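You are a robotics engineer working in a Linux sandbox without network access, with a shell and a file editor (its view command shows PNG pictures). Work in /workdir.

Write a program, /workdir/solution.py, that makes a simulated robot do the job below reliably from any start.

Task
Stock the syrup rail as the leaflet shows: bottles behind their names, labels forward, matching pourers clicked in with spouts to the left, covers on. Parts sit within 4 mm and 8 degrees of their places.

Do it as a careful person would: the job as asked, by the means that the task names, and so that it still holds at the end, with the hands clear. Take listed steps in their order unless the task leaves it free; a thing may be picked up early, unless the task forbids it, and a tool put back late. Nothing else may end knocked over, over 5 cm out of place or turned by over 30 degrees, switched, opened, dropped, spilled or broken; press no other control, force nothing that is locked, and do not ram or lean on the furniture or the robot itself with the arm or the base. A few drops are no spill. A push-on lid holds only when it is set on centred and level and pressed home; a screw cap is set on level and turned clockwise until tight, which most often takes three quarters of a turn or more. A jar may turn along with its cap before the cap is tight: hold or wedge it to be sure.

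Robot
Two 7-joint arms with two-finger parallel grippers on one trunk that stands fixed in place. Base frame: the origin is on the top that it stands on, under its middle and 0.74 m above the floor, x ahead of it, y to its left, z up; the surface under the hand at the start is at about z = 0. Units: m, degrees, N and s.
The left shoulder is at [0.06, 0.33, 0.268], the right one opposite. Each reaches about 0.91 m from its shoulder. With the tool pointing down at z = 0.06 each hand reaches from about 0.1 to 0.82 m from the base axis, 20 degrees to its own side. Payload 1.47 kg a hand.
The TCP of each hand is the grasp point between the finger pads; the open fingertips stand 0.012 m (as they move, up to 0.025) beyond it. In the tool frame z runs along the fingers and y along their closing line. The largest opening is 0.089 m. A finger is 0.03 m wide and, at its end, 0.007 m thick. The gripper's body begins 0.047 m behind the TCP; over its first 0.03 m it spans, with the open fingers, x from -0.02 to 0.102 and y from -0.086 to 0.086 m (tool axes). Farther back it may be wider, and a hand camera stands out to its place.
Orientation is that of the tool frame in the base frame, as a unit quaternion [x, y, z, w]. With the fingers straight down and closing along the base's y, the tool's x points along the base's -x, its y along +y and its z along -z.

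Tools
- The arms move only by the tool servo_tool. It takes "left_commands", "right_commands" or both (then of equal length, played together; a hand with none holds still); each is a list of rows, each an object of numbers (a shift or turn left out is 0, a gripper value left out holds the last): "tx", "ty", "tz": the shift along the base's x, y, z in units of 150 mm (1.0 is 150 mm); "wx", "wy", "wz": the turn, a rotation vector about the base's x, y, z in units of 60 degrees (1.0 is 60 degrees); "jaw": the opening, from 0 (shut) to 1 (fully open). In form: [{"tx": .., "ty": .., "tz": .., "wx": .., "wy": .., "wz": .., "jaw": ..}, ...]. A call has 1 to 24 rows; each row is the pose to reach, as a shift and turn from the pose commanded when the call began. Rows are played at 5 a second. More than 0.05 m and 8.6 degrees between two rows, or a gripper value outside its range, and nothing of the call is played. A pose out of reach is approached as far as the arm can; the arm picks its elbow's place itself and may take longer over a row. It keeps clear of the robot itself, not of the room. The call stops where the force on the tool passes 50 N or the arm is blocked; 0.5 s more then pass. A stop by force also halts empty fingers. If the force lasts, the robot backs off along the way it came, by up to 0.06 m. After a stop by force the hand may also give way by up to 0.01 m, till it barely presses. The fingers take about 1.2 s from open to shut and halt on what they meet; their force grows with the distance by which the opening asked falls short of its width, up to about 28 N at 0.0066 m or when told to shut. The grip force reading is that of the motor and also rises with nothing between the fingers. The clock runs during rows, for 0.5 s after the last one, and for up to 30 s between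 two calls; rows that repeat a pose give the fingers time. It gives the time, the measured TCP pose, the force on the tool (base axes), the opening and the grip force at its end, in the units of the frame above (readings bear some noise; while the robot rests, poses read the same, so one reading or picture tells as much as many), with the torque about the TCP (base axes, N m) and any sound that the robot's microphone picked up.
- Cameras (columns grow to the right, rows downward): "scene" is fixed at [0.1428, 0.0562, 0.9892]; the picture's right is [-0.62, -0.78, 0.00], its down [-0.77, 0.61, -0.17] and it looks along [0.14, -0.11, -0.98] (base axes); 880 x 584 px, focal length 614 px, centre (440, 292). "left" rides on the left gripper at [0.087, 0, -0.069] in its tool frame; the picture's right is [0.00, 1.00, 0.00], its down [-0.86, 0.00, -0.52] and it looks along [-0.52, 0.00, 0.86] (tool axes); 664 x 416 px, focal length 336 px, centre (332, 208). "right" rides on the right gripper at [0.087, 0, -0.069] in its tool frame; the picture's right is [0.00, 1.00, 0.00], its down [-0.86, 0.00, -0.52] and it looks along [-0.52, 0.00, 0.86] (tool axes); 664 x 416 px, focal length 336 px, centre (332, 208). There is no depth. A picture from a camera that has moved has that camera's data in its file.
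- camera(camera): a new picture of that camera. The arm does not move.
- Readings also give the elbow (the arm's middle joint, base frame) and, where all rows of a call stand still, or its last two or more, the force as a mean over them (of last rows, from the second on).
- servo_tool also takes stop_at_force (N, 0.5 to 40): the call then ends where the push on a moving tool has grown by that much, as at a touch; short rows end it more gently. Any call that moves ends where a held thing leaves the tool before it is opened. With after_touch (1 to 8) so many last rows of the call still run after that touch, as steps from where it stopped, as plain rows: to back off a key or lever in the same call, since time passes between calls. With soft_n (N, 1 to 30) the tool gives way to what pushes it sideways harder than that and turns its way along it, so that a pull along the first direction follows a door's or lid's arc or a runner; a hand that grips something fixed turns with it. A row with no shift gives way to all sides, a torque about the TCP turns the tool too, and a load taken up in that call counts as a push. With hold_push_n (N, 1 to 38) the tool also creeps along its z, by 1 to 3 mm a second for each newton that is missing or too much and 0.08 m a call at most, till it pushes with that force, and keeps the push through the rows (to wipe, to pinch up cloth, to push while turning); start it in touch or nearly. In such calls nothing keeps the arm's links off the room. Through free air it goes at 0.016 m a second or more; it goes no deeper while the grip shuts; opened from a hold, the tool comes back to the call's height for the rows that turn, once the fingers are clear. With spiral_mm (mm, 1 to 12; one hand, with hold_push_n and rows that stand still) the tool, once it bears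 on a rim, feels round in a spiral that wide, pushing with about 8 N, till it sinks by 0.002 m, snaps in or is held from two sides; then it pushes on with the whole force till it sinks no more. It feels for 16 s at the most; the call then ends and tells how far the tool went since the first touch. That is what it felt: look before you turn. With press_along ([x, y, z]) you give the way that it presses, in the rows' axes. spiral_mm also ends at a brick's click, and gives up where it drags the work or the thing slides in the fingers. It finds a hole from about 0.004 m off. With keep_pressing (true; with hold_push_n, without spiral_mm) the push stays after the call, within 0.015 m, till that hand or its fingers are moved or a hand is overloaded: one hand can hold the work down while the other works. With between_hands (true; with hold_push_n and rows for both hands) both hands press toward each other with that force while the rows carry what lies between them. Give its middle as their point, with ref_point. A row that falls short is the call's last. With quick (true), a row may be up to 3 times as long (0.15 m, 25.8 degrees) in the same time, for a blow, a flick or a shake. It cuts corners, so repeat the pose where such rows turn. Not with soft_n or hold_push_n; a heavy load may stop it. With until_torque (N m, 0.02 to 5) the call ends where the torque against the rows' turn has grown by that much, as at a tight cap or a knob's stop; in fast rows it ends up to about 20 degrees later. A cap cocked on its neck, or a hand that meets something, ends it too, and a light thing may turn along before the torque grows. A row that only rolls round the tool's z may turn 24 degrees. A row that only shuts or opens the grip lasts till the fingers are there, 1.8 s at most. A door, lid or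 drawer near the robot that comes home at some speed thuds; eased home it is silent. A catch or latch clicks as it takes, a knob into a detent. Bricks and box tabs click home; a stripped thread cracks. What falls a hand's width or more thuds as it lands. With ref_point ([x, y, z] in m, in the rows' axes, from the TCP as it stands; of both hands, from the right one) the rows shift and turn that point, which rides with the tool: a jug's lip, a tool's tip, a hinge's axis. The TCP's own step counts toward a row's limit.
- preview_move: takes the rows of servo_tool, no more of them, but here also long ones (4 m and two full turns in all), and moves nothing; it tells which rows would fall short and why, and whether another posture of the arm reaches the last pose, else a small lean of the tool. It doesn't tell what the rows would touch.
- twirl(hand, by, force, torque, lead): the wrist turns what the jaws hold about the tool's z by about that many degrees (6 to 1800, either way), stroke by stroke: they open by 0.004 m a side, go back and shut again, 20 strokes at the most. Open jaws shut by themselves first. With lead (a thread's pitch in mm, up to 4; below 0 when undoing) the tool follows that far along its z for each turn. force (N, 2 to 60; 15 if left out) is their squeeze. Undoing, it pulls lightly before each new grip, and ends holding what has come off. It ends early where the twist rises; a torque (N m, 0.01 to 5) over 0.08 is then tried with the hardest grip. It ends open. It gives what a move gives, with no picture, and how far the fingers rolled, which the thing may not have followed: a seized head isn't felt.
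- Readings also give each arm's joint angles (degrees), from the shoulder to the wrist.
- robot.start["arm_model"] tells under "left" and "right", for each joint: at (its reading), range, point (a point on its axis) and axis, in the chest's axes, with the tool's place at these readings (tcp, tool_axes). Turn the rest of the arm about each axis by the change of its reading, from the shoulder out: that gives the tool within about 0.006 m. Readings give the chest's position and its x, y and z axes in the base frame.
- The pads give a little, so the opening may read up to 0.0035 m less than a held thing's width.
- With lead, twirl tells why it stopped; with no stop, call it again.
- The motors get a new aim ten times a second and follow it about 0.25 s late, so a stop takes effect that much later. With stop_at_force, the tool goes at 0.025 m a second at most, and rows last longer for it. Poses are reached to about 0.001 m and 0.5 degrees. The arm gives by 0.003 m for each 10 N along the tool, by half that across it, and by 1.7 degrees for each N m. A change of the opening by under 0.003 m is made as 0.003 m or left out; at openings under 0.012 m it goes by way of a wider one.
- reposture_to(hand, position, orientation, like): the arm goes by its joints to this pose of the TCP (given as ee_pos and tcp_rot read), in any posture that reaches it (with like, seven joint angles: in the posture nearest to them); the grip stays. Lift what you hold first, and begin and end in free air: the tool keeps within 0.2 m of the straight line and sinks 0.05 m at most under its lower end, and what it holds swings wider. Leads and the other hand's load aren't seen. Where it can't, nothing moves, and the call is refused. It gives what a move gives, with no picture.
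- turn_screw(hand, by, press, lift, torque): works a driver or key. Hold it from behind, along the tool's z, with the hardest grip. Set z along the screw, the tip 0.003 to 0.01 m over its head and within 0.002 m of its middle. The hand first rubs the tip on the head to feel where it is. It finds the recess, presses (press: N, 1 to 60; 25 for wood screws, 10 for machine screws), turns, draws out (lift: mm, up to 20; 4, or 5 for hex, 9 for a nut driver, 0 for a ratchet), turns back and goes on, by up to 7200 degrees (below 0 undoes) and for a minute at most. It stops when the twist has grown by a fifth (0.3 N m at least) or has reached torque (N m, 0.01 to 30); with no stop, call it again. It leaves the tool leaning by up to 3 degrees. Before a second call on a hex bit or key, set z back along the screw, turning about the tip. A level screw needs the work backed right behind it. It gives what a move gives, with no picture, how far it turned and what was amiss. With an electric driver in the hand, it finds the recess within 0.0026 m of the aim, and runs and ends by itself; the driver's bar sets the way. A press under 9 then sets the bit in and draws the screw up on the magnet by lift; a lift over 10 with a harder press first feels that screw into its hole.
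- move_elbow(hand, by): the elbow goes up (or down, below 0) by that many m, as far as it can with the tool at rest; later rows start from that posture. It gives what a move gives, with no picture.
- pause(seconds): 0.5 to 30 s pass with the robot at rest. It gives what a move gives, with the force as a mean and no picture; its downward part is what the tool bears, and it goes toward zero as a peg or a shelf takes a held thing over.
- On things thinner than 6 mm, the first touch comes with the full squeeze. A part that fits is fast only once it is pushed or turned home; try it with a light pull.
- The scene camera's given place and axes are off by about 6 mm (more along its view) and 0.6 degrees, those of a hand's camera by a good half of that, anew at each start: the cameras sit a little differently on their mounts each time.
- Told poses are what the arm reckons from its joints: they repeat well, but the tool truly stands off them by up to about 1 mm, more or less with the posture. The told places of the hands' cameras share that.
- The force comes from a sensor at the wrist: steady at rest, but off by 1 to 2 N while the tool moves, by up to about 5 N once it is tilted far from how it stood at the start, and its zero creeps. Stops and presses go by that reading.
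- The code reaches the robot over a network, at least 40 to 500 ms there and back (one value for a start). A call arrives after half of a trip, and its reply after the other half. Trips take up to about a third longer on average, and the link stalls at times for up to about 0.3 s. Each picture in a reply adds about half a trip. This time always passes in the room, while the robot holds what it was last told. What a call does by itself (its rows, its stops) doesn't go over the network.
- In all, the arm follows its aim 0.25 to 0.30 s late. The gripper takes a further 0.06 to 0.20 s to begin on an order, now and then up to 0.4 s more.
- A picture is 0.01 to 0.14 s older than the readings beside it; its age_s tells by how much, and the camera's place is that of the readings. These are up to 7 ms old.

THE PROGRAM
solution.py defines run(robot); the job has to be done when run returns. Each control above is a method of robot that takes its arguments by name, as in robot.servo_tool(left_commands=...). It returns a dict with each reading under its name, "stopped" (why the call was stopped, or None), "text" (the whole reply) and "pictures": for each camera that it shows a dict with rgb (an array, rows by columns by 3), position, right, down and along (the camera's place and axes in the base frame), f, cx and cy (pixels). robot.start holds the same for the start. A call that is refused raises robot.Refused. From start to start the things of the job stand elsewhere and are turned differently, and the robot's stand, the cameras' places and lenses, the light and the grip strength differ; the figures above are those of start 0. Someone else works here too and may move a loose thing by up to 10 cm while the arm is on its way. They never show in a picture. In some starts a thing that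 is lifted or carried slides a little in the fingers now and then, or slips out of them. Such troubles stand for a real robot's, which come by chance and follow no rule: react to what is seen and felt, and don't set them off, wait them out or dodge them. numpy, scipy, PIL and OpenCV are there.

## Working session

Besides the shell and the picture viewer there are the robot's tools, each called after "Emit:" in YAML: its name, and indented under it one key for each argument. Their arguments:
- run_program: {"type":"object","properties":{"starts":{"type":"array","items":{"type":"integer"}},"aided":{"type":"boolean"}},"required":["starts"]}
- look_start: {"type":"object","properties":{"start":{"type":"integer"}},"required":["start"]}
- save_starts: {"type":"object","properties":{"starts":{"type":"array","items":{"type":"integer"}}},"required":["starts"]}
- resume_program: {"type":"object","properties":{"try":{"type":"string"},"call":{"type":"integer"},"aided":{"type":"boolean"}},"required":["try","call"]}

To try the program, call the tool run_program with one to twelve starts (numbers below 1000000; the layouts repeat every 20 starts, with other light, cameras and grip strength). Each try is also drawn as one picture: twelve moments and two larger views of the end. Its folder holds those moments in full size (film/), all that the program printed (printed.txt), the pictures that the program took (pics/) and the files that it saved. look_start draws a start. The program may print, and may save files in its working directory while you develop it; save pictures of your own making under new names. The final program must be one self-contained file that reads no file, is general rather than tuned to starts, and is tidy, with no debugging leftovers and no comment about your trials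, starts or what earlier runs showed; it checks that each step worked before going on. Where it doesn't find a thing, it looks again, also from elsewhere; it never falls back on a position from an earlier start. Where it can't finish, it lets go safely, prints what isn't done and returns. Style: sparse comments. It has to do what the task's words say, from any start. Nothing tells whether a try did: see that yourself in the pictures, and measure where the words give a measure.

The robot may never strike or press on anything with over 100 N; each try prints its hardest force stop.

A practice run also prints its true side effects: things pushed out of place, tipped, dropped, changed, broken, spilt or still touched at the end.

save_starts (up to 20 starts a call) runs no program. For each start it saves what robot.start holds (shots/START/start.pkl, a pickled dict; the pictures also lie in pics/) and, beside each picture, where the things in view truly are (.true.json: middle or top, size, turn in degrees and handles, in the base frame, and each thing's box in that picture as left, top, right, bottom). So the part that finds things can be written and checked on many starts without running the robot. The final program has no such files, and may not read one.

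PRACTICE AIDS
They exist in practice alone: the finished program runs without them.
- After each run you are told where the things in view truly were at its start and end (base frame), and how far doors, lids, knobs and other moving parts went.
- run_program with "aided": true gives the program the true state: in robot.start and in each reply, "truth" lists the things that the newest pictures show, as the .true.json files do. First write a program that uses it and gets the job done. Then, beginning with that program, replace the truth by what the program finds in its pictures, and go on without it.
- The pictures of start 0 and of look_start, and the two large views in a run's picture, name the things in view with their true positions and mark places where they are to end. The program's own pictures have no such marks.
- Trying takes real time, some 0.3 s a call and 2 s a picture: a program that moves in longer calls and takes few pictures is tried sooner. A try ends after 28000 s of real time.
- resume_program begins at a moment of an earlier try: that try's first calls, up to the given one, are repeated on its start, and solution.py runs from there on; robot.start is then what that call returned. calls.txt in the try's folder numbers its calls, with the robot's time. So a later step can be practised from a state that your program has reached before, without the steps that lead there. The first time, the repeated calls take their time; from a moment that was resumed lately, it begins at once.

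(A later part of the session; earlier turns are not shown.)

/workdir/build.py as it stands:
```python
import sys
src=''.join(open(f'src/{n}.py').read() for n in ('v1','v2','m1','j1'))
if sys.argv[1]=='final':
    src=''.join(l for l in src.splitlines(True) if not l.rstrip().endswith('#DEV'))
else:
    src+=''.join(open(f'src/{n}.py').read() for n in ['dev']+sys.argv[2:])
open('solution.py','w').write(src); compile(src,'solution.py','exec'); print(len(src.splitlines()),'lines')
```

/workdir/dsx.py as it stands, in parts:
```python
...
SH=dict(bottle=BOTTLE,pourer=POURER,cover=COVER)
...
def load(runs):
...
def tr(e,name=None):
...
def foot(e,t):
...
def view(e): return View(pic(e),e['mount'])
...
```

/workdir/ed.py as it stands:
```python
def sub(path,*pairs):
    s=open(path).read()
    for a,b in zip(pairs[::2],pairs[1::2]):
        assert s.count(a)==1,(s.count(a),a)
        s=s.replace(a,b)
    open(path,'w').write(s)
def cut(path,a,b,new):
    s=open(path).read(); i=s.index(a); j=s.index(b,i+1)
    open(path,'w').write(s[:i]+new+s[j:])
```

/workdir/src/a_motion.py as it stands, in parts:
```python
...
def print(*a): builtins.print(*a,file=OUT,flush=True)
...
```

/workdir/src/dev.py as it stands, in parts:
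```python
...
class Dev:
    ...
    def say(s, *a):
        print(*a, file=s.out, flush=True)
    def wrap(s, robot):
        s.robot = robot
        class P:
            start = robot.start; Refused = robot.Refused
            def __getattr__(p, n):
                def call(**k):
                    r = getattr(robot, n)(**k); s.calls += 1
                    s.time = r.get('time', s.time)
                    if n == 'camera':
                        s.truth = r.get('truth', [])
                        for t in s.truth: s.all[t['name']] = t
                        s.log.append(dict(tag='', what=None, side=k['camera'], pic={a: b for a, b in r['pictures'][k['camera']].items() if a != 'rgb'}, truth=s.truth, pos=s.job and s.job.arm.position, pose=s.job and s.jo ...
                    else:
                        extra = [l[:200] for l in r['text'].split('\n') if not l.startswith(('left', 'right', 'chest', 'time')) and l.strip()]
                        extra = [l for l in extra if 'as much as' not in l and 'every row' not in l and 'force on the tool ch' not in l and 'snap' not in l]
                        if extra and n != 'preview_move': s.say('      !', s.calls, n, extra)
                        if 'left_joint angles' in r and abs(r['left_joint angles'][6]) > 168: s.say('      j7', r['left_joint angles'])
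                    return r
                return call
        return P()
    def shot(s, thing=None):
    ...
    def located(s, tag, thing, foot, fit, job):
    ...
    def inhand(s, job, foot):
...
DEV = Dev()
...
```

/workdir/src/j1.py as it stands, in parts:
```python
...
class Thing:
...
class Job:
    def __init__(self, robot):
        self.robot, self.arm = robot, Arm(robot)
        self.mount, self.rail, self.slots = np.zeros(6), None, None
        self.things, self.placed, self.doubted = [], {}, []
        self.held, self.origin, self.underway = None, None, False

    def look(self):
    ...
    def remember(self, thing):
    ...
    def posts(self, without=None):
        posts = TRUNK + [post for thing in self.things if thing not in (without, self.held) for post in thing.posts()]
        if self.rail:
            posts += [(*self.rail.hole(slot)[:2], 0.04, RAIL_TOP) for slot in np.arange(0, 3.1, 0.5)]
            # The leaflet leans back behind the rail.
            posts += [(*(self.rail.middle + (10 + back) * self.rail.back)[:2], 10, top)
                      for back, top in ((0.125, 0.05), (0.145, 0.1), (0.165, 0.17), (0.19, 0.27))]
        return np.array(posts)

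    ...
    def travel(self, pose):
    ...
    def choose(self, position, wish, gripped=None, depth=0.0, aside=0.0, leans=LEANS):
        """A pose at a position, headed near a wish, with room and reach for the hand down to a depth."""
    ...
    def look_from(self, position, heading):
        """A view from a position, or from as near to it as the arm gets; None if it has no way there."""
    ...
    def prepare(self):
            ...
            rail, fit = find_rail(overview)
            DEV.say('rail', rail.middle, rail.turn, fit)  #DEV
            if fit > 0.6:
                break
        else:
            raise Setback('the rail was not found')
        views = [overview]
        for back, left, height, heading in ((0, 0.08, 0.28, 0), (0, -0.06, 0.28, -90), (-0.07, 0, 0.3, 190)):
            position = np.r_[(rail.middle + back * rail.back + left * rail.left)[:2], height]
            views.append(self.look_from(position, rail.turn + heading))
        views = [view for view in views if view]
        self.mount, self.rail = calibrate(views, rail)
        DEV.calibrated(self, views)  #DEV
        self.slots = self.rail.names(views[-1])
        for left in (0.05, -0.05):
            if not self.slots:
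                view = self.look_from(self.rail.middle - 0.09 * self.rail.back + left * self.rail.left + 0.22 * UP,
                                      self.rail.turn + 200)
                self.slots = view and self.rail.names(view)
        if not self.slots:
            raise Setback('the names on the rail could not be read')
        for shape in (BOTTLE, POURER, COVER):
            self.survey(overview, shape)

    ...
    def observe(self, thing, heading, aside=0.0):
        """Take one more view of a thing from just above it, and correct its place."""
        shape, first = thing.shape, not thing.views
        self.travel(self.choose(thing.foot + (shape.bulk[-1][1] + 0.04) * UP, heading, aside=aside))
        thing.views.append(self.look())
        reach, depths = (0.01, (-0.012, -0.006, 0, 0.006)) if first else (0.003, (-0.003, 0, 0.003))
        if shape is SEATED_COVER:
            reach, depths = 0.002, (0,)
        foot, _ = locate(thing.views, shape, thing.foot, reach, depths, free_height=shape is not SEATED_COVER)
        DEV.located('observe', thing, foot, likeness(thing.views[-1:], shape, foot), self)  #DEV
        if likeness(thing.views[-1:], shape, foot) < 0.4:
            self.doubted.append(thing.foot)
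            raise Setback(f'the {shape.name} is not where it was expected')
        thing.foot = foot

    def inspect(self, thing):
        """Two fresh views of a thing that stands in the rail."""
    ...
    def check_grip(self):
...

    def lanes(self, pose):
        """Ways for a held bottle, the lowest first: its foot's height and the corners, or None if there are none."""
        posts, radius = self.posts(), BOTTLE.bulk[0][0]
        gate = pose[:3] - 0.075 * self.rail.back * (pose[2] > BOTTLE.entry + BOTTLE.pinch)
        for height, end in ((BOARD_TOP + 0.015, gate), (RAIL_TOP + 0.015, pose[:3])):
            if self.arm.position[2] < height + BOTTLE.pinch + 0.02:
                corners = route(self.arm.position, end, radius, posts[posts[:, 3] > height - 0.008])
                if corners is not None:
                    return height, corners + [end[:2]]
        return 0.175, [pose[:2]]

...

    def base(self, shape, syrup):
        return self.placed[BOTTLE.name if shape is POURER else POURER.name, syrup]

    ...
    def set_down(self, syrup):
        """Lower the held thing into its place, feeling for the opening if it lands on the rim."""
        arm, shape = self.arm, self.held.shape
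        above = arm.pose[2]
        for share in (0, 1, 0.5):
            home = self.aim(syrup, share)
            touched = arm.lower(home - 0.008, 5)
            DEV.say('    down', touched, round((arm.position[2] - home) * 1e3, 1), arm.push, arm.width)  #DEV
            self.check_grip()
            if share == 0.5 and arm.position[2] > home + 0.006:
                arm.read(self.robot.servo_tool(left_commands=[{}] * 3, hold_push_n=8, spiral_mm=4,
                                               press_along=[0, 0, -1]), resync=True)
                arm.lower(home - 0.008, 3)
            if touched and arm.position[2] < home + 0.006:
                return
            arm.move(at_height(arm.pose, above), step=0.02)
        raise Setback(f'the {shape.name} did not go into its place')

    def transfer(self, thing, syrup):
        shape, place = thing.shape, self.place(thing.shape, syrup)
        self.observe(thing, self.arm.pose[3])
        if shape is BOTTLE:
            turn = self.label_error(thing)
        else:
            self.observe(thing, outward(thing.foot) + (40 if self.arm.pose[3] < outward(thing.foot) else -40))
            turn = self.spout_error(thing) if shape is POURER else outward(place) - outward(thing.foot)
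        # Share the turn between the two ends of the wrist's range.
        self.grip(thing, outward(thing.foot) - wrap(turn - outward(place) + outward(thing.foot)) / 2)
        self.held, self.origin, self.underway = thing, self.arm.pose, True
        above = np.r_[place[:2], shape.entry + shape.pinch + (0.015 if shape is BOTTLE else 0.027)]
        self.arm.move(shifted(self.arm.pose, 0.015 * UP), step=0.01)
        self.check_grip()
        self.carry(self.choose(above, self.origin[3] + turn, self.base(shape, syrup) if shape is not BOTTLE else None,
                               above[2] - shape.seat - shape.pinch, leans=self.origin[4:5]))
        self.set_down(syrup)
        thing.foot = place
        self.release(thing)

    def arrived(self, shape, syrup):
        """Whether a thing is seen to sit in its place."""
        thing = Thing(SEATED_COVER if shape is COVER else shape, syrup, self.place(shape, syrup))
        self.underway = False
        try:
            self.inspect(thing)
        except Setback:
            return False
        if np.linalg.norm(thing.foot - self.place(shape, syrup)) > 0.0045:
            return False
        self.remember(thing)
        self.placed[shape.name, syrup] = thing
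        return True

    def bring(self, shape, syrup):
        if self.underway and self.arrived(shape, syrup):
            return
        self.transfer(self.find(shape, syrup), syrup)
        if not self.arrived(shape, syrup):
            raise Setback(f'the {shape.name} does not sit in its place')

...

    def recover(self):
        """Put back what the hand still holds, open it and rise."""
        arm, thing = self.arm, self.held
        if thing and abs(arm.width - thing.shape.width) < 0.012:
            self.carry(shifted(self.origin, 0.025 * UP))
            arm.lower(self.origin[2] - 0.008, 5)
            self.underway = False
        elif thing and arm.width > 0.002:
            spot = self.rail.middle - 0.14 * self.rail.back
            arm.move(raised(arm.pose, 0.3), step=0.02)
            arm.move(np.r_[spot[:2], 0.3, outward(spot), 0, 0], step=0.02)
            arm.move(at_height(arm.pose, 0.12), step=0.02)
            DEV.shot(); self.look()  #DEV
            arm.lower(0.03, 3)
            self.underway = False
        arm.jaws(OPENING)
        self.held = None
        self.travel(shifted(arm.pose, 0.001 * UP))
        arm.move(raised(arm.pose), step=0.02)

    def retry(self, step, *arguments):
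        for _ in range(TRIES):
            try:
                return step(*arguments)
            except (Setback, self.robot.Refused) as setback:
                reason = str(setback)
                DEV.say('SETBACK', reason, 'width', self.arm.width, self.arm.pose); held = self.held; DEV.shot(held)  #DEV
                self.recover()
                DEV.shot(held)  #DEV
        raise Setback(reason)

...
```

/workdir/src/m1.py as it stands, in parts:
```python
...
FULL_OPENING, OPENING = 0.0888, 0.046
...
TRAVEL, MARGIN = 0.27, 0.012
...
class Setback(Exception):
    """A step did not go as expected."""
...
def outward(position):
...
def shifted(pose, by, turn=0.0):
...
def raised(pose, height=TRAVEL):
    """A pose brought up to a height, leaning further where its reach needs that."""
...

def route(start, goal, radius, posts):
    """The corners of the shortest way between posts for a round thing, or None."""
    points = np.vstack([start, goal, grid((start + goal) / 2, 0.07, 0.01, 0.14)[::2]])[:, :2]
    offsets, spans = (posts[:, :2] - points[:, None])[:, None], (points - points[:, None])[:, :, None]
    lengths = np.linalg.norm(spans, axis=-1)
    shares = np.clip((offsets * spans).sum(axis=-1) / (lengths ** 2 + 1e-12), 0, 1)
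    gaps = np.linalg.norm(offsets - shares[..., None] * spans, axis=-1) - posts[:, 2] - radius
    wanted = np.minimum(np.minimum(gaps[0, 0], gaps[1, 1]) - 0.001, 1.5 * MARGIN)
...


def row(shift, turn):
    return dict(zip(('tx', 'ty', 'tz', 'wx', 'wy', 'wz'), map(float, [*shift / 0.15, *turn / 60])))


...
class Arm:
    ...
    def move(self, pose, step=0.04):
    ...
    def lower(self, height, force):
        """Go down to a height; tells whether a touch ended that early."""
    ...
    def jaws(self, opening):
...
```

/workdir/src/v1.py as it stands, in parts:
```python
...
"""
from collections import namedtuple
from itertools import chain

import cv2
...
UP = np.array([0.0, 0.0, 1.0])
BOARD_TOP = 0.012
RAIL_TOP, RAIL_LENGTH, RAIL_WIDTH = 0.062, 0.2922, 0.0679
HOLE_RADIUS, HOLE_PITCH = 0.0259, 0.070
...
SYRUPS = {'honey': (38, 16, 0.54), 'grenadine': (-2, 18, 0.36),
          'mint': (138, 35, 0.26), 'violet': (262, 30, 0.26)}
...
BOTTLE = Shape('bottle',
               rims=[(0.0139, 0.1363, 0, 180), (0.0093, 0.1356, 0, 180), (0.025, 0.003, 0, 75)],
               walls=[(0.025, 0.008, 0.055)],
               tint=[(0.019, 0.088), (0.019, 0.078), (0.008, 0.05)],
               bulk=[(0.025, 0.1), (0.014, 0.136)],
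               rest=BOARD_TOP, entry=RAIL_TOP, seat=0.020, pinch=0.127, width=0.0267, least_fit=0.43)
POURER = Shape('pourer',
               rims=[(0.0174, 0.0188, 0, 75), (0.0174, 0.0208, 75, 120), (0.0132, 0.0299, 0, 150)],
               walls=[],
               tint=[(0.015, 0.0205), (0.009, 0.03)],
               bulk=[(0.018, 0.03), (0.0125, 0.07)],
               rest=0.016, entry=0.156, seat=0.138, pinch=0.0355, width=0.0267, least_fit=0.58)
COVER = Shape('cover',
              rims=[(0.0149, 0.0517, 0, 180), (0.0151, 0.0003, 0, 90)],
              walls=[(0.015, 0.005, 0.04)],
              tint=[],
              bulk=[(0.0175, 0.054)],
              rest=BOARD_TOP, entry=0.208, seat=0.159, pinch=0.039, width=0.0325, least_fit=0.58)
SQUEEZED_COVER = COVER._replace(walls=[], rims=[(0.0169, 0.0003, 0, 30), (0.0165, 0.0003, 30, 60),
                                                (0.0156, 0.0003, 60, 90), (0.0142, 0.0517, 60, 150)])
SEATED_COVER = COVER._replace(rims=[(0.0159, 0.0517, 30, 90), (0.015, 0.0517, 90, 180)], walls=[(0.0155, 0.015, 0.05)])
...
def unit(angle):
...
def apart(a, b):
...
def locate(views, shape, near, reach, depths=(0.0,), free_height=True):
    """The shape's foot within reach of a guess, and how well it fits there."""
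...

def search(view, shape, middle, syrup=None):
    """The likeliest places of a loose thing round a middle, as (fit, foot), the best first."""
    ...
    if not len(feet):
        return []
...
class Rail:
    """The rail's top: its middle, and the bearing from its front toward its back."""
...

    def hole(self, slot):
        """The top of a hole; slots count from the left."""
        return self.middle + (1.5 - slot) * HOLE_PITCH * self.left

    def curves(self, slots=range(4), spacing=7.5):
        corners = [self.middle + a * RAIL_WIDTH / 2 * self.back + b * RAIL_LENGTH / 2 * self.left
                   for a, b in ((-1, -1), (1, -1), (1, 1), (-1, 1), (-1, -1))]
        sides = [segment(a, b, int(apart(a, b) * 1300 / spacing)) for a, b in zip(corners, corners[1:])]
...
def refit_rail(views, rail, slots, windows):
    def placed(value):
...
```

```bash
cd /workdir && cat > t.py <<'E'
from dsx import *
A=load(['015*','016*'])
import collections
R=collections.defaultdict(list)
for e in A:
    if e['tag']=='held':
        t=tr(e); 
        if not t: continue
        v=view(e); S=SH[e['shape']]; M=SQUEEZED_COVER if S is COVER else S
        side=unit(e['pose'][3]);Ax=np.array([side,unit(e['pose'][3]+90),UP]);T=foot(e,t)
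        for fake in (0,0.005,0.012,0.019):
            if fake and (S is POURER and fake>0.006 or (T-e['pos']+S.pinch*UP)[2]<-0.005): continue
            nom=e['pos']-S.pinch*UP+fake*UP
            r=[locate([v],M,nom-s*UP+0.002*side,0.004,free_height=False) for s in (0,0.008,0.016)]
            k=np.argmax([x[1]-0.06*i for i,x in enumerate(r)]); f,fit=r[k]
            ray=f+0.7*S.pinch*UP-v.position
            off=(f-e['pos'])@side
            g=f-ray*(off-np.clip(off,-0.001,0.001))/(ray@side)
            R[e['shape'],fake].append(np.r_[Ax@(g-T)*1e3,fit])
            if np.abs(Ax@(g-T))[:2].max()>0.0023 or abs(g-T)[2]>0.004: print(e['run'][5:],e['shape'],fake,k,'raw',Ax@(f-nom)*1e3,'est',Ax@(g-nom)*1e3,'true',Ax@(T-nom)*1e3,np.array([x[1] for x in r]))
for k,r in R.items(): r=np.array(r); print(k,len(r),r.mean(0),r.std(0),r.min(0),r.max(0))
E
python3 t.py
```

```text
015_start3 bottle 0.019 0 raw [ 3.008 -0.532  0.002] est [ 1.    -0.607 -2.43 ] true [ -0.552   0.731 -19.5  ] [0.429 0.289 0.459]
015_start3 cover 0.019 0 raw [ 9.338  0.363 -0.001] est [ 1.     0.078 -8.2  ] true [  0.293  -0.524 -19.8  ] [0.288 0.255 0.37 ]
015_start3 cover 0.019 0 raw [ 9.001  0.505 -0.001] est [ 1.     0.269 -7.839] true [  0.241   0.322 -19.1  ] [0.245 0.292 0.343]
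015_start3 cover 0.019 0 raw [ 9.586  0.572 -0.001] est [ 1.     0.317 -8.441] true [  0.183   0.106 -19.3  ] [0.261 0.241 0.349]
015_start3 cover 0.019 2 raw [  9.797   0.142 -16.001] est [  1.     -0.124 -26.268] true [  0.949  -0.047 -20.   ] [0.212 0.256 0.378]
015_start3 cover 0.019 0 raw [-2.373  1.646  0.001] est [-1.     1.653  1.168] true [  0.421   0.244 -20.4  ] [0.307 0.33  0.421]
015_start3 cover 0.019 0 raw [-2.13   1.246  0.001] est [-1.     1.259  0.964] true [  0.984   0.285 -20.2  ] [0.268 0.28  0.378]
015_start3 cover 0.019 1 raw [-3.755 -1.334 -8.   ] est [-1.    -1.224 -5.457] true [  0.692   0.407 -20.3  ] [0.24  0.323 0.355]
015_start4 bottle 0.012 1 raw [-0.473 -2.045 -8.002] est [-0.473 -2.045 -8.002] true [ -0.671  -0.509 -12.7  ] [0.364 0.444 0.457]
015_start4 bottle 0.019 0 raw [ 0.848 -0.762 -0.001] est [ 0.848 -0.762 -0.001] true [ -0.671  -0.509 -19.7  ] [0.474 0.389 0.491]
015_start4 bottle 0.019 0 raw [-3.65  -1.565 -0.002] est [-1.    -1.429  3.1  ] true [ -0.374   0.31  -19.4  ] [0.385 0.296 0.497]
015_start4 bottle 0.019 0 raw [ 1.826 -0.474 -0.002] est [ 1.    -0.514 -1.028] true [  0.567  -0.478 -18.4  ] [0.442 0.412 0.522]
015_start4 bottle 0.019 0 raw [ 0.477  0.423 -0.002] est [ 0.477  0.423 -0.002] true [ -0.593   0.354 -19.1  ] [0.423 0.351 0.543]
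015_start4 cover 0.019 0 raw [ 6.973  0.792 -0.002] est [ 1.     0.589 -5.893] true [ -0.445   0.526 -19.6  ] [0.343 0.258 0.416]
015_start4 cover 0.019 0 raw [7.473 0.863 0.   ] est [ 1.     0.607 -6.426] true [  0.321  -0.403 -18.8  ] [0.326 0.217 0.414]
015_start4 cover 0.019 0 raw [7.174 0.941 0.001] est [ 1.     0.692 -6.117] true [ -0.381   0.169 -18.5  ] [0.338 0.247 0.452]
015_start4 cover 0.019 0 raw [ 7.129  0.584 -0.001] est [ 1.     0.393 -6.081] true [  0.047   0.177 -20.   ] [0.326 0.213 0.406]
015_start4 cover 0.019 0 raw [ 6.635  0.749 -0.   ] est [ 1.     0.586 -5.573] true [  0.192   0.458 -19.7  ] [0.329 0.219 0.432]
015_start4 cover 0.005 0 raw [9.268 0.894 0.001] est [  1.      0.695 -10.017] true [ 0.41   0.808 -5.6  ] [0.44  0.483 0.456]
015_start8 bottle 0.012 1 raw [ 0.109 -1.975 -8.   ] est [ 0.109 -1.975 -8.   ] true [  0.305  -0.722 -12.6  ] [0.34  0.446 0.456]
015_start8 bottle 0.005 1 raw [-3.184  0.728 -7.998] est [-1.     0.719 -4.943] true [ 1.338 -0.325 -5.5  ] [0.525 0.723 0.344]
015_start8 bottle 0.012 2 raw [ -3.776   0.51  -15.997] est [ -1.      0.505 -12.109] true [  1.338  -0.325 -12.5  ] [0.291 0.541 0.656]
015_start8 pourer 0 0 raw [ 1.455  0.498 -0.   ] est [ 1.     0.5   -0.501] true [-1.093  0.713 -5.6  ] [0.453 0.481 0.316]
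015_start8 cover 0.019 0 raw [-2.688  1.431  0.001] est [-1.     1.403  1.439] true [  0.689   0.109 -20.3  ] [0.306 0.249 0.304]
015_start8 cover 0.019 0 raw [-1.229 -0.563 -0.   ] est [-1.    -0.562  0.197] true [  0.092   0.224 -20.   ] [0.245 0.239 0.277]
015_start8 cover 0.012 0 raw [4.324 1.904 0.   ] est [ 1.     1.982 -3.352] true [  0.807   0.128 -12.6  ] [0.264 0.26  0.383]
015_start8 cover 0.005 1 raw [-2.885  0.314 -8.   ] est [-1.     0.3   -5.913] true [ 1.438  0.513 -5.7  ] [0.216 0.42  0.415]
015_start8 cover 0.012 2 raw [ -4.247   0.291 -15.998] est [ -1.      0.268 -12.422] true [  1.438   0.513 -12.7  ] [0.219 0.265 0.407]
015_start8 cover 0.019 0 raw [-4.141 -0.791 -0.001] est [-1.    -0.776  2.655] true [  1.438   0.513 -19.7  ] [0.252 0.264 0.332]
015_start8 cover 0.019 0 raw [-2.559  1.408 -0.   ] est [-1.     1.376  1.346] true [  1.027   0.634 -20.2  ] [0.26  0.265 0.327]
015_start8 cover 0.019 0 raw [-3.043  1.169  0.   ] est [-1.     1.131  1.76 ] true [  0.501  -0.212 -21.6  ] [0.289 0.3   0.339]
015_start8 cover 0.019 0 raw [-2.721  1.171  0.   ] est [-1.     1.137  1.485] true [  0.981   0.029 -21.9  ] [0.312 0.283 0.339]
015_start8 cover 0.019 0 raw [-3.892 -1.053 -0.   ] est [-1.    -1.023  2.46 ] true [  0.448   0.634 -21.4  ] [0.276 0.267 0.192]
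015_start9 bottle 0.019 0 raw [ 3.952 -0.261  0.   ] est [ 1.    -0.119 -3.581] true [  1.219   0.286 -18.5  ] [0.45  0.315 0.542]
015_start9 pourer 0.005 1 raw [-2.022 -1.045 -8.001] est [-1.    -1.08  -6.892] true [ 1.683 -0.693 -4.8  ] [0.474 0.606 0.433]
015_start9 pourer 0.005 1 raw [-2.501 -1.084 -8.   ] est [-1.    -1.141 -6.382] true [ 1.419  0.195 -5.1  ] [0.452 0.541 0.38 ]
015_start9 cover 0.019 1 raw [ 3.401 -2.91  -8.   ] est [  1.     -2.863 -10.374] true [  0.611  -0.73  -19.   ] [0.228 0.353 0.355]
015_start9 cover 0.019 1 raw [ 3.292 -2.752 -8.   ] est [  1.     -2.718 -10.264] true [  0.313  -0.465 -18.8  ] [0.256 0.332 0.352]
015_start9 cover 0.012 0 raw [ 8.064  0.391 -0.   ] est [ 1.     0.791 -7.298] true [  0.246  -0.66  -11.9  ] [0.319 0.257 0.42 ]
015_start9 cover 0.019 1 raw [ 3.512 -2.828 -7.999] est [  1.     -2.789 -10.485] true [  0.246  -0.66  -18.9  ] [0.253 0.343 0.366]
015_start9 cover 0.019 1 raw [ 3.878 -2.784 -7.999] est [  1.     -2.72  -10.858] true [  0.138  -1.169 -19.4  ] [0.244 0.359 0.328]
015_start9 cover 0.019 0 raw [-1.73  -2.791 -0.   ] est [-1.    -2.808  0.616] true [  0.243  -0.595 -18.4  ] [0.263 0.304 0.346]
015_start9 cover 0.019 0 raw [-0.854 -1.754  0.   ] est [-0.854 -1.754  0.   ] true [  0.078  -0.779 -20.   ] [0.262 0.31  0.33 ]
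015_start9 cover 0.019 1 raw [ 3.317 -3.177 -8.   ] est [  1.     -3.134 -10.281] true [  0.248  -1.193 -18.9  ] [0.234 0.336 0.384]
016_start100 bottle 0.012 1 raw [ 3.448  0.408 -8.001] est [  1.      0.382 -11.461] true [ -1.432   1.053 -12.2  ] [0.339 0.459 0.428]
016_start100 bottle 0.019 0 raw [1.254 0.348 0.001] est [ 1.     0.345 -0.305] true [ -1.432   1.053 -19.2  ] [0.445 0.376 0.487]
016_start100 bottle 0.019 0 raw [-2.635  0.237  0.   ] est [-1.     0.254  1.891] true [ -0.061   0.807 -18.6  ] [0.469 0.258 0.471]
016_start100 pourer 0.005 1 raw [-2.426  1.154 -8.   ] est [-1.     1.152 -6.415] true [ 1.316  0.35  -5.7  ] [0.425 0.536 0.378]
016_start100 cover 0.019 0 raw [ 5.796  1.585 -0.   ] est [ 1.     1.577 -6.692] true [ -0.822   0.271 -20.981] [0.374 0.384 0.432]
016_start101 bottle 0.019 0 raw [ 1.215 -1.317  0.001] est [ 1.    -1.326 -0.252] true [ -1.068  -0.222 -19.2  ] [0.362 0.331 0.431]
016_start101 bottle 0.019 0 raw [-0.202 -0.469  0.001] est [-0.202 -0.469  0.001] true [ -0.443  -0.497 -20.3  ] [0.421 0.295 0.406]
016_start101 bottle 0.019 0 raw [ 2.724  2.131 -0.   ] est [ 1.     2.123 -2.085] true [  0.867  -1.149 -17.7  ] [0.315 0.359 0.422]
016_start101 cover 0.005 0 raw [ 8.333  1.436 -0.   ] est [  1.      1.345 -11.186] true [ 1.241  0.519 -6.424] [0.504 0.542 0.427]
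016_start101 cover 0.005 0 raw [ 7.479  1.389 -0.   ] est [ 1.     1.311 -9.665] true [-0.052  0.452 -5.117] [0.51  0.562 0.499]
016_start102 bottle 0.019 0 raw [-0.209  0.123 -0.001] est [-0.209  0.123 -0.001] true [  1.223  -0.183 -18.5  ] [0.36  0.29  0.414]
016_start102 cover 0.019 1 raw [-2.227 -0.954 -8.   ] est [-1.    -0.968 -6.892] true [  0.231  -0.053 -23.   ] [0.135 0.322 0.357]
016_start102 cover 0.019 0 raw [ 5.291 -0.104  0.   ] est [ 1.    -0.019 -8.731] true [  0.484   0.041 -22.245] [0.445 0.39  0.543]
016_start105 cover 0.005 1 raw [-0.159 -0.106 -8.   ] est [-0.159 -0.106 -8.   ] true [ 1.338 -0.381 -3.73 ] [0.53  0.645 0.542]
016_start105 cover 0.012 2 raw [ -0.537  -0.063 -16.   ] est [ -0.537  -0.063 -16.   ] true [  1.338  -0.381 -10.73 ] [0.349 0.569 0.63 ]
016_start105 cover 0.012 2 raw [ -1.874   0.125 -15.999] est [ -1.      0.125 -15.066] true [  0.45   0.36 -10.9 ] [0.285 0.471 0.575]
016_start105 cover 0.005 1 raw [-0.933 -0.911 -8.   ] est [-0.933 -0.911 -8.   ] true [ 0.684  0.623 -3.516] [0.475 0.562 0.476]
016_start106 bottle 0.012 1 raw [ 0.2   -1.397 -8.002] est [ 0.2   -1.397 -8.002] true [  0.196  -0.309 -13.   ] [0.318 0.485 0.522]
016_start106 bottle 0.019 0 raw [ 3.306 -0.579 -0.002] est [ 1.    -0.742 -2.891] true [  0.196  -0.309 -20.   ] [0.431 0.347 0.493]
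016_start106 bottle 0.019 0 raw [ 0.407 -0.4   -0.002] est [ 0.407 -0.4   -0.002] true [ -0.424   0.449 -19.8  ] [0.421 0.301 0.429]
016_start106 bottle 0.019 0 raw [ 0.147 -0.285 -0.001] est [ 0.147 -0.285 -0.001] true [ -0.111  -0.026 -19.2  ] [0.459 0.269 0.511]
016_start106 cover 0.019 0 raw [7.548 0.783 0.   ] est [ 1.     0.337 -8.62 ] true [  0.      0.683 -20.416] [0.419 0.324 0.483]
016_start106 cover 0.019 1 raw [ 7.005  0.663 -7.999] est [  1.      0.332 -14.302] true [  0.237   0.499 -20.8  ] [0.278 0.358 0.338]
016_start107 bottle 0.012 1 raw [ 0.608 -2.295 -8.002] est [ 0.608 -2.295 -8.002] true [  0.312   0.238 -11.4  ] [0.309 0.433 0.473]
016_start107 bottle 0.019 0 raw [-3.379 -2.25  -0.001] est [-1.    -2.137  2.49 ] true [  0.312   0.238 -18.4  ] [0.323 0.318 0.434]
016_start107 bottle 0.012 1 raw [ 6.699  0.876 -8.001] est [  1.      0.775 -15.743] true [  0.506   0.189 -11.7  ] [0.339 0.483 0.539]
016_start107 bottle 0.019 0 raw [ 2.19  -1.05   0.001] est [ 1.    -1.089 -1.332] true [  0.1    -0.503 -19.4  ] [0.29  0.25  0.402]
('bottle', 0) 43 [-0.212  0.326 -0.126  0.633] [0.671 0.595 0.793 0.061] [-1.867 -1.299 -2.169  0.483] [1.146 2.17  1.293 0.768]
('bottle', 0.005) 40 [-1.045  0.314 -0.047  0.614] [0.749 0.758 1.324 0.073] [-2.338 -1.821 -3.602  0.444] [0.809 2.101 3.001 0.768]
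('bottle', 0.012) 40 [-0.765  0.129  0.368  0.572] [0.929 0.958 2.002 0.085] [-2.338 -2.533 -4.043  0.419] [2.432 2.211 4.998 0.717]
('bottle', 0.019) 40 [ 0.48  -0.109  7.809  0.467] [0.828 1.03  9.545 0.077] [-1.431 -2.376 -3.225  0.29 ] [ 2.432  3.272 22.5    0.624]
('pourer', 0) 40 [0.305 0.228 0.121 0.531] [0.669 0.718 1.33  0.041] [-1.196 -1.127 -1.981  0.453] [2.093 1.545 5.099 0.615]
('pourer', 0.005) 39 [-0.85   0.286 -0.645  0.54 ] [1.026 0.682 1.187 0.049] [-2.683 -1.336 -3.614  0.414] [1.877 1.561 2.508 0.634]
('cover', 0) 72 [ 0.205 -0.085  0.263  0.598] [0.549 0.397 1.147 0.114] [-1.338 -0.935 -3.746  0.353] [1.383 0.833 2.84  0.827]
('cover', 0.005) 72 [-0.891  0.01  -1.697  0.56 ] [0.865 0.475 1.504 0.109] [-2.438 -1.534 -4.762  0.389] [1.706 1.022 1.249 0.818]
('cover', 0.012) 72 [-0.499 -0.007 -0.999  0.523] [1.102 0.561 2.238 0.117] [-2.438 -1.295 -5.271  0.264] [1.706 1.854 9.249 0.794]
('cover', 0.019) 72 [ 0.329 -0.118  6.591  0.447] [1.028 0.864 8.297 0.14 ] [-2.438 -2.254 -6.268  0.245] [ 2.019  1.408 23.86   0.763]
```

```bash
cd /workdir && cat > t.py <<'E'
from dsx import *
A=load(['015_start[49]','016*'])
import collections
R=collections.defaultdict(list)
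for e in A:
    if e['tag']=='held':
        t=tr(e); 
        if not t: continue
        v=view(e); S=SH[e['shape']]; M=SQUEEZED_COVER if S is COVER else S
        side=unit(e['pose'][3]);Ax=np.array([side,unit(e['pose'][3]+90),UP]);T=foot(e,t)
        for fake in (0,0.005,0.012,0.019):
            if fake and (S is POURER and fake>0.006 or (T-e['pos']+S.pinch*UP)[2]<-0.005): continue
            nom=e['pos']-S.pinch*UP+fake*UP
            ss=np.arange(0,0.021,0.004)
            r=[locate([v],M,nom-s*UP,0.003,free_height=False) for s in ss]
            k=np.argmax([x[1]-4*s for s,x in zip(ss,r)]); f,fit=r[k]
            ray=f+0.7*S.pinch*UP-v.position
            off=(f-e['pos'])@side
            g=f-ray*min((off-np.clip(off,0,0.001))/(ray@side),-ss[k]/ray[2])
            R[e['shape'],fake].append(np.r_[Ax@(g-T)*1e3,fit])
for k,r in R.items(): r=np.array(r); print(k,len(r),r.mean(0).round(1),r.std(0).round(1),r.min(0).round(2),r.max(0).round(1),(np.abs(r[:,2])>5).sum())
E
python3 t.py
```

```text
('bottle', 0) 35 [-0.4  0.3 -0.3  0.6] [0.8 0.6 0.9 0.1] [-2.41 -1.31 -2.94  0.51] [1.2 2.2 1.3 0.7] 0
('bottle', 0.005) 32 [0.2 0.3 0.7 0.6] [0.5 0.7 1.4 0.1] [-0.97 -1.15 -1.55  0.5 ] [1.4 2.1 3.8 0.7] 0
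('bottle', 0.012) 32 [0.2 0.3 0.5 0.6] [0.5 0.6 1.3 0.1] [-0.87 -1.31 -1.3   0.51] [1.4 2.2 4.2 0.7] 0
('bottle', 0.019) 32 [-0.   0.3  0.3  0.6] [0.6 0.6 1.2 0.1] [-1.22 -1.31 -1.3   0.51] [1.4 2.2 2.8 0.7] 0
('pourer', 0) 32 [-0.1  0.4 -0.4  0.6] [0.7 0.7 0.9 0. ] [-1.77 -1.13 -1.98  0.48] [1.2 1.5 1.7 0.7] 0
('pourer', 0.005) 32 [0.2 0.3 0.1 0.6] [0.7 0.7 1.1 0. ] [-1.32 -1.18 -2.51  0.47] [1.7 1.6 2.8 0.6] 0
('cover', 0) 52 [0.2 0.  0.1 0.6] [0.5 0.4 0.8 0.1] [-1.33 -0.94 -2.83  0.51] [1.4 1.  1.6 0.8] 0
('cover', 0.005) 52 [0.5 0.  0.4 0.6] [0.5 0.4 0.9 0.1] [-0.51 -0.81 -2.03  0.48] [1.7 1.1 2.3 0.8] 0
('cover', 0.012) 52 [0.3 0.  0.1 0.6] [0.5 0.4 1.  0.1] [-0.8  -0.94 -2.83  0.51] [1.4 1.  3.  0.8] 0
('cover', 0.019) 52 [ 0.2  0.  -0.3  0.6] [0.5 0.4 1.  0.1] [-0.64 -0.71 -2.48  0.48] [1.7 1.  2.4 0.8] 0
```

```bash
cd /workdir && cat > e.py <<'E'
from ed import *
sub('src/v1.py', '''def search(view, shape, middle''', '''def locate_held(view, shape, pads, heading):
    """The foot of a thing in the fingers, which may have slid down them, and how well it fits."""
    model = SQUEEZED_COVER if shape is COVER else shape
    fits = {slide: locate([view], model, pads - (shape.pinch + slide) * UP, 0.003, free_height=False)
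            for slide in np.arange(0, 0.021, 0.004)}
    slide = max(fits, key=lambda slide: fits[slide][1] - 4 * slide)
    foot, fit = fits[slide]
    # One view leaves the depth vague, so go along the ray to where the thing is under the pads.
    ray = foot + 0.7 * shape.pinch * UP - view.position
    off = (foot - pads) @ unit(heading)
    return foot - ray * min((off - np.clip(off, 0, 0.001)) / (ray @ unit(heading)), -slide / ray[2]), fit


def search(view, shape, middle''')
cut('src/m1.py', 'def route(', 'def row(', '''def route(start, goal, corners, radius, posts):
    """A short, clear way between posts for a round thing, by two of the corners at most; None if there is none."""
    points = np.vstack([start, goal, corners])[:, :2]
    offsets, spans = (posts[:, :2] - points[:, None])[:, None], (points - points[:, None])[:, :, None]
    lengths = np.linalg.norm(spans, axis=-1)
    shares = np.clip((offsets * spans).sum(axis=-1) / (lengths ** 2 + 1e-12), 0, 1)
    gaps = np.linalg.norm(offsets - shares[..., None] * spans, axis=-1) - posts[:, 2] - radius
    blocked = (gaps < np.minimum(gaps[0, 0] - 0.001, 0.6 * MARGIN)).any(axis=-1)
    tight = np.maximum(1.5 * MARGIN - gaps.min(axis=-1), 0)
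    costs = (lengths[..., 0] + 0.02 + 8 * tight) * (lengths[..., 0] > 0) + 10 * blocked
    totals = costs[0][:, None] + costs + costs[1]
    best = np.unravel_index(np.argmin(totals), totals.shape)
    return [points[i] for i in dict.fromkeys(best) if i > 1] + [points[1]] if totals.min() < 10 else None


''')
sub('src/v1.py', '''    def hole(self, slot):
        """The top of a hole; slots count from the left."""
        return self.middle + (1.5 - slot) * HOLE_PITCH * self.left
''', '''    def at(self, back, left):
        return self.middle + back * self.back + left * self.left

    def hole(self, slot):
        """The top of a hole; slots count from the left."""
        return self.at(0, (1.5 - slot) * HOLE_PITCH)
''', '''        corners = [self.middle + a * RAIL_WIDTH / 2 * self.back + b * RAIL_LENGTH / 2 * self.left
''', '''        corners = [self.at(a * RAIL_WIDTH / 2, b * RAIL_LENGTH / 2)
''')
J='src/j1.py'
sub(J, """            posts += [(*self.rail.hole(slot)[:2], 0.04, RAIL_TOP) for slot in np.arange(0, 3.1, 0.5)]
""", """            posts += [(*self.rail.at(back, left)[:2], 0.014, RAIL_TOP)
                      for back in (-0.021, 0.021) for left in np.linspace(-0.136, 0.136, 14)]
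""", """(*(self.rail.middle + (10 + back) * self.rail.back)[:2], 10, top)""", """(*self.rail.at(10 + back, 0)[:2], 10, top)""",
"""            position = np.r_[(rail.middle + back * rail.back + left * rail.left)[:2], height]
            views.append(self.look_from(position, rail.turn + heading))
""", """            views.append(self.look_from(np.r_[rail.at(back, left)[:2], height], rail.turn + heading))
""", """                view = self.look_from(self.rail.middle - 0.09 * self.rail.back + left * self.rail.left + 0.22 * UP,
                                      self.rail.turn + 200)
""", """                view = self.look_from(self.rail.at(-0.09, left) + 0.22 * UP, self.rail.turn + 200)
""", """        if shape is SEATED_COVER:
            reach, depths = 0.002, (0,)
        foot, _ = locate(thing.views, shape, thing.foot, reach, depths, free_height=shape is not SEATED_COVER)
""", """        foot, _ = locate(thing.views, shape, thing.foot, reach, depths)
""", "shape, foot) < 0.4:", "shape, foot) < shape.least_fit:",
"self.held, self.origin, self.underway = None, None, False", "self.held, self.origin = None, None",
"self.held, self.origin, self.underway = thing, self.arm.pose, True", "self.held, self.origin = thing, self.arm.pose",
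"(0.015 if shape is BOTTLE else 0.027)]", "0.025]",
"        self.doubted = []\n        self.retry(", "        self.doubted, self.origin = [], None\n        self.retry(",
"if self.underway and self.arrived(shape, syrup):", "if self.origin is not None and self.arrived(shape, syrup):")
cut(J, '    def lanes(', '    def base(', '''    def lane(self, goal):
        """The lowest way for a held bottle, so that it has no far fall: its foot's height and the corners."""
        posts, start = self.posts(), self.arm.position
        corners = [self.rail.at(back, left) for back in (-0.15, -0.12, -0.095, -0.078, -0.069, -0.04)
                   for left in np.arange(-0.28, 0.2, 0.02)]
        gate = goal - max((goal - self.rail.middle) @ self.rail.back + 0.076, 0) * self.rail.back
        for height, end in ((BOARD_TOP + 0.015, gate), (RAIL_TOP + 0.025, goal)):
            if start[2] < height + BOTTLE.pinch + 0.02:
                way = route(start, end, corners, BOTTLE.bulk[0][0], posts[posts[:, 3] > height - 0.008])
                if way:
                    return height, way
        return 0.18, [goal[:2]]

    def carry(self, pose):
        """Take what the hand holds to a pose: a bottle between the others, and all else over them."""
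        arm, shape = self.arm, self.held.shape
        height, way = self.lane(pose[:3]) if shape is BOTTLE else (0.24, [pose[:2]])
        DEV.say('    route', np.array(way).ravel(), height)  #DEV
        height += shape.pinch
        over, twist = raised(pose, height), arm.pose[3] - outward(arm.pose)
        stops = [raised(arm.pose, height)]
        stops += [np.r_[corner, height, outward(corner) + twist, over[4:]] for corner in way]
        for stop in stops + [np.r_[way[-1], height, over[3:]], np.r_[way[-1], over[2:]], over, pose]:
            arm.move(stop, step=0.025)
            self.check_grip()

    def aim(self, syrup):
        """Line the held thing up over its place; gives the pads' height when it is home."""
        arm, shape, view = self.arm, self.held.shape, self.look()
        foot, fit = locate_held(view, shape, arm.position, arm.pose[3])
        DEV.located('held', self.held, foot, fit, self); DEV.inhand(self, foot)  #DEV
        if fit < 0.3:
            raise Setback(f'the {shape.name} is not straight in the fingers')
        if shape is BOTTLE:
            empty = [self.slots[s] for s in SYRUPS if s != syrup and (shape.name, s) not in self.placed]
            rail = refit_rail([view], self.rail, empty, (3, 2))
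            place, fit = rail.hole(self.slots[syrup]), rail.fit(view, empty)
        else:
            base = self.base(shape, syrup)
            place, fit = locate([view], base.shape, base.foot, 0.003, free_height=False)
        DEV.say('    target', (place - self.place(shape, syrup))[:2] * 1e3, round(fit, 2), 'shift', (place - foot)[:2] * 1e3)  #DEV
        if fit < 0.25:
            raise Setback(f'the place for the {shape.name} is not where it was expected')
        home = shape.seat + arm.position[2] - foot[2]
        arm.move(shifted(arm.pose, np.r_[(place - foot)[:2], 0]), step=0.005)
        return home

''')
sub(J, """        for share in (0, 1, 0.5):
            home = self.aim(syrup, share)
""", """        for feel in (False, False, True):
            home = self.aim(syrup)
""", "if share == 0.5 and arm.position[2]", "if feel and arm.position[2]")
cut(J, '    def arrived(', '    def bring(', '''    def covered(self, place):
        """Whether a cover shows at a place; being clear, it may do so from one side only."""
        for heading in (-125, -60, -205):
            self.travel(self.choose(place + 0.095 * UP, self.rail.turn + heading, aside=0.02))
            fit = locate([self.look()], SEATED_COVER, place, 0.002, free_height=False)[1]
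            DEV.say('    covered', round(fit, 2))  #DEV
            if fit > 0.45:
                return True
        return False

    def arrived(self, shape, syrup):
        """Whether a thing is seen to sit in its place."""
        place = self.place(shape, syrup)
        thing = Thing(shape, syrup, place)
        if shape is COVER:
            seen = self.covered(place)
        else:
            try:
                self.inspect(thing)
                seen = np.linalg.norm(thing.foot - place) < 0.0045
            except Setback:
                seen = False
        if seen:
            self.remember(thing)
            self.placed[shape.name, syrup] = thing
        return seen

''')
cut(J, '    def recover(', '    def retry(', '''    def stand_up(self):
        """Hold a pourer that hangs by its spout upright, low over a free part of the board."""
        arm, loose = self.arm, np.array([thing.foot for thing in self.things if thing is not self.held])
        spot = max((self.rail.at(-0.135, left) for left in (0, 0.06, -0.06)),
                   key=lambda spot: min(apart(loose, spot).min(), 0.12))
        arm.move(raised(arm.pose, 0.29), step=0.02)
        for height in (0.29, 0.11):
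            arm.move(np.r_[spot[:2], height, outward(spot), 0, 0], step=0.02)
        foot, fit = locate([self.look()], POURER, arm.position - POURER.pinch * UP, 0.012,
                           np.arange(-0.036, -0.008, 0.006), free_height=False)
        sway = -np.degrees(np.arctan2((foot - arm.position) @ unit(arm.pose[3] + 90), 0.025))
        DEV.located('hanging', self.held, foot, fit, self); DEV.say('    sway', sway)  #DEV
        if fit > 0.35:
            arm.move(np.r_[arm.pose[:5], sway])
        DEV.shot(self.held)  #DEV

    def recover(self):
        """Set down what the hand still holds, open it and rise."""
        arm, thing = self.arm, self.held
        for _ in range(2):
            with suppress(Setback):
                if thing and abs(arm.width - thing.shape.width) < 0.005:
                    self.carry(shifted(self.origin, 0.025 * UP))
                elif thing and thing.shape is POURER and arm.width > 0.002:
                    self.stand_up()
                break
        if thing:
            if arm.width > 0.002:
                arm.lower(BOARD_TOP + 0.02, 3)
            thing.foot = np.r_[arm.position[:2], thing.shape.rest]
        arm.jaws(OPENING)
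        self.held = None
        arm.move(raised(arm.pose), step=0.02)

''')
sub('src/v1.py', "from collections import namedtuple\n", "from collections import namedtuple\nfrom contextlib import suppress\n")
E
python3 e.py && python3 build.py dev && sed -n '/def retry/,$p' src/j1.py
```

```text
1117 lines
    def retry(self, step, *arguments):
        for _ in range(TRIES):
            try:
                return step(*arguments)
            except (Setback, self.robot.Refused) as setback:
                reason = str(setback)
                DEV.say('SETBACK', reason, 'width', self.arm.width, self.arm.pose); held = self.held; DEV.shot(held)  #DEV
                self.recover()
                DEV.shot(held)  #DEV
        raise Setback(reason)

    def stock(self, shape, syrup):
        DEV.say('==', shape.name, syrup, DEV.time)  #DEV
        self.doubted, self.origin = [], None
        self.retry(self.bring, shape, syrup)
        thing = self.placed[shape.name, syrup]
        if shape is BOTTLE:
            self.retry(self.turn, thing, self.label_error, 3)
        elif shape is POURER:
            self.retry(self.click, thing)
            # Once clicked in, the pourer turns its bottle along.
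            self.retry(self.turn, thing, lambda thing: (self.spout_error(thing) + self.bottle_error(thing)) / 2, 3)


def run(robot):
    job = Job(robot)
    steps = [(shape, syrup) for shape in (BOTTLE, POURER, COVER) for syrup in SYRUPS]
    try:
        job.prepare()
        while steps:
            job.stock(*steps[0])
            steps.pop(0)
        job.arm.move(raised(job.arm.pose, 0.33))
    except (Setback, robot.Refused) as setback:
        print(f'Stopped because {setback}. Not done:', ', '.join(f'{syrup} {shape.name}' for shape, syrup in steps))
```

```bash
cd /workdir && cat > e.py <<'E'
from ed import *
sub('src/j1.py', "arm.lower(BOARD_TOP + 0.02, 3)", "arm.lower(BOARD_TOP + 0.02, 5)",
"DEV.say('==', shape.name, syrup, DEV.time)  #DEV", "DEV.step(self, shape, syrup)  #DEV")
sub('src/dev.py', "    def wrap(s, robot):", '''    def step(s, job, shape, syrup):
        s.say('==', shape.name, syrup, s.time, 'call', s.calls)
        T = lambda t: (t.shape.name, t.syrup, t.foot)
        pickle.dump(dict(mount=job.mount, rail=(*job.rail.middle[:2], job.rail.turn), slots=job.slots, bias=s.bias, things=[T(t) for t in job.things if t not in job.placed.values()],
                         placed={k: T(t) for k, t in job.placed.items()}), open(f'state_{shape.name}_{syrup}.pkl', 'wb'))
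    def restore(s, job, path):
        D = pickle.load(open(path, 'rb')); S = dict(bottle=BOTTLE, pourer=POURER, cover=COVER)
        job.mount, job.rail, job.slots, s.bias = D['mount'], Rail(*D['rail']), D['slots'], D['bias']
        job.things = [Thing(S[a], b, c) for a, b, c in D['things']]
        job.placed = {k: Thing(S[a], b, c) for k, (a, b, c) in D['placed'].items()}
        job.things += list(job.placed.values())
    def wrap(s, robot):''')
E
python3 e.py && python3 build.py dev
```

```text
1128 lines
```

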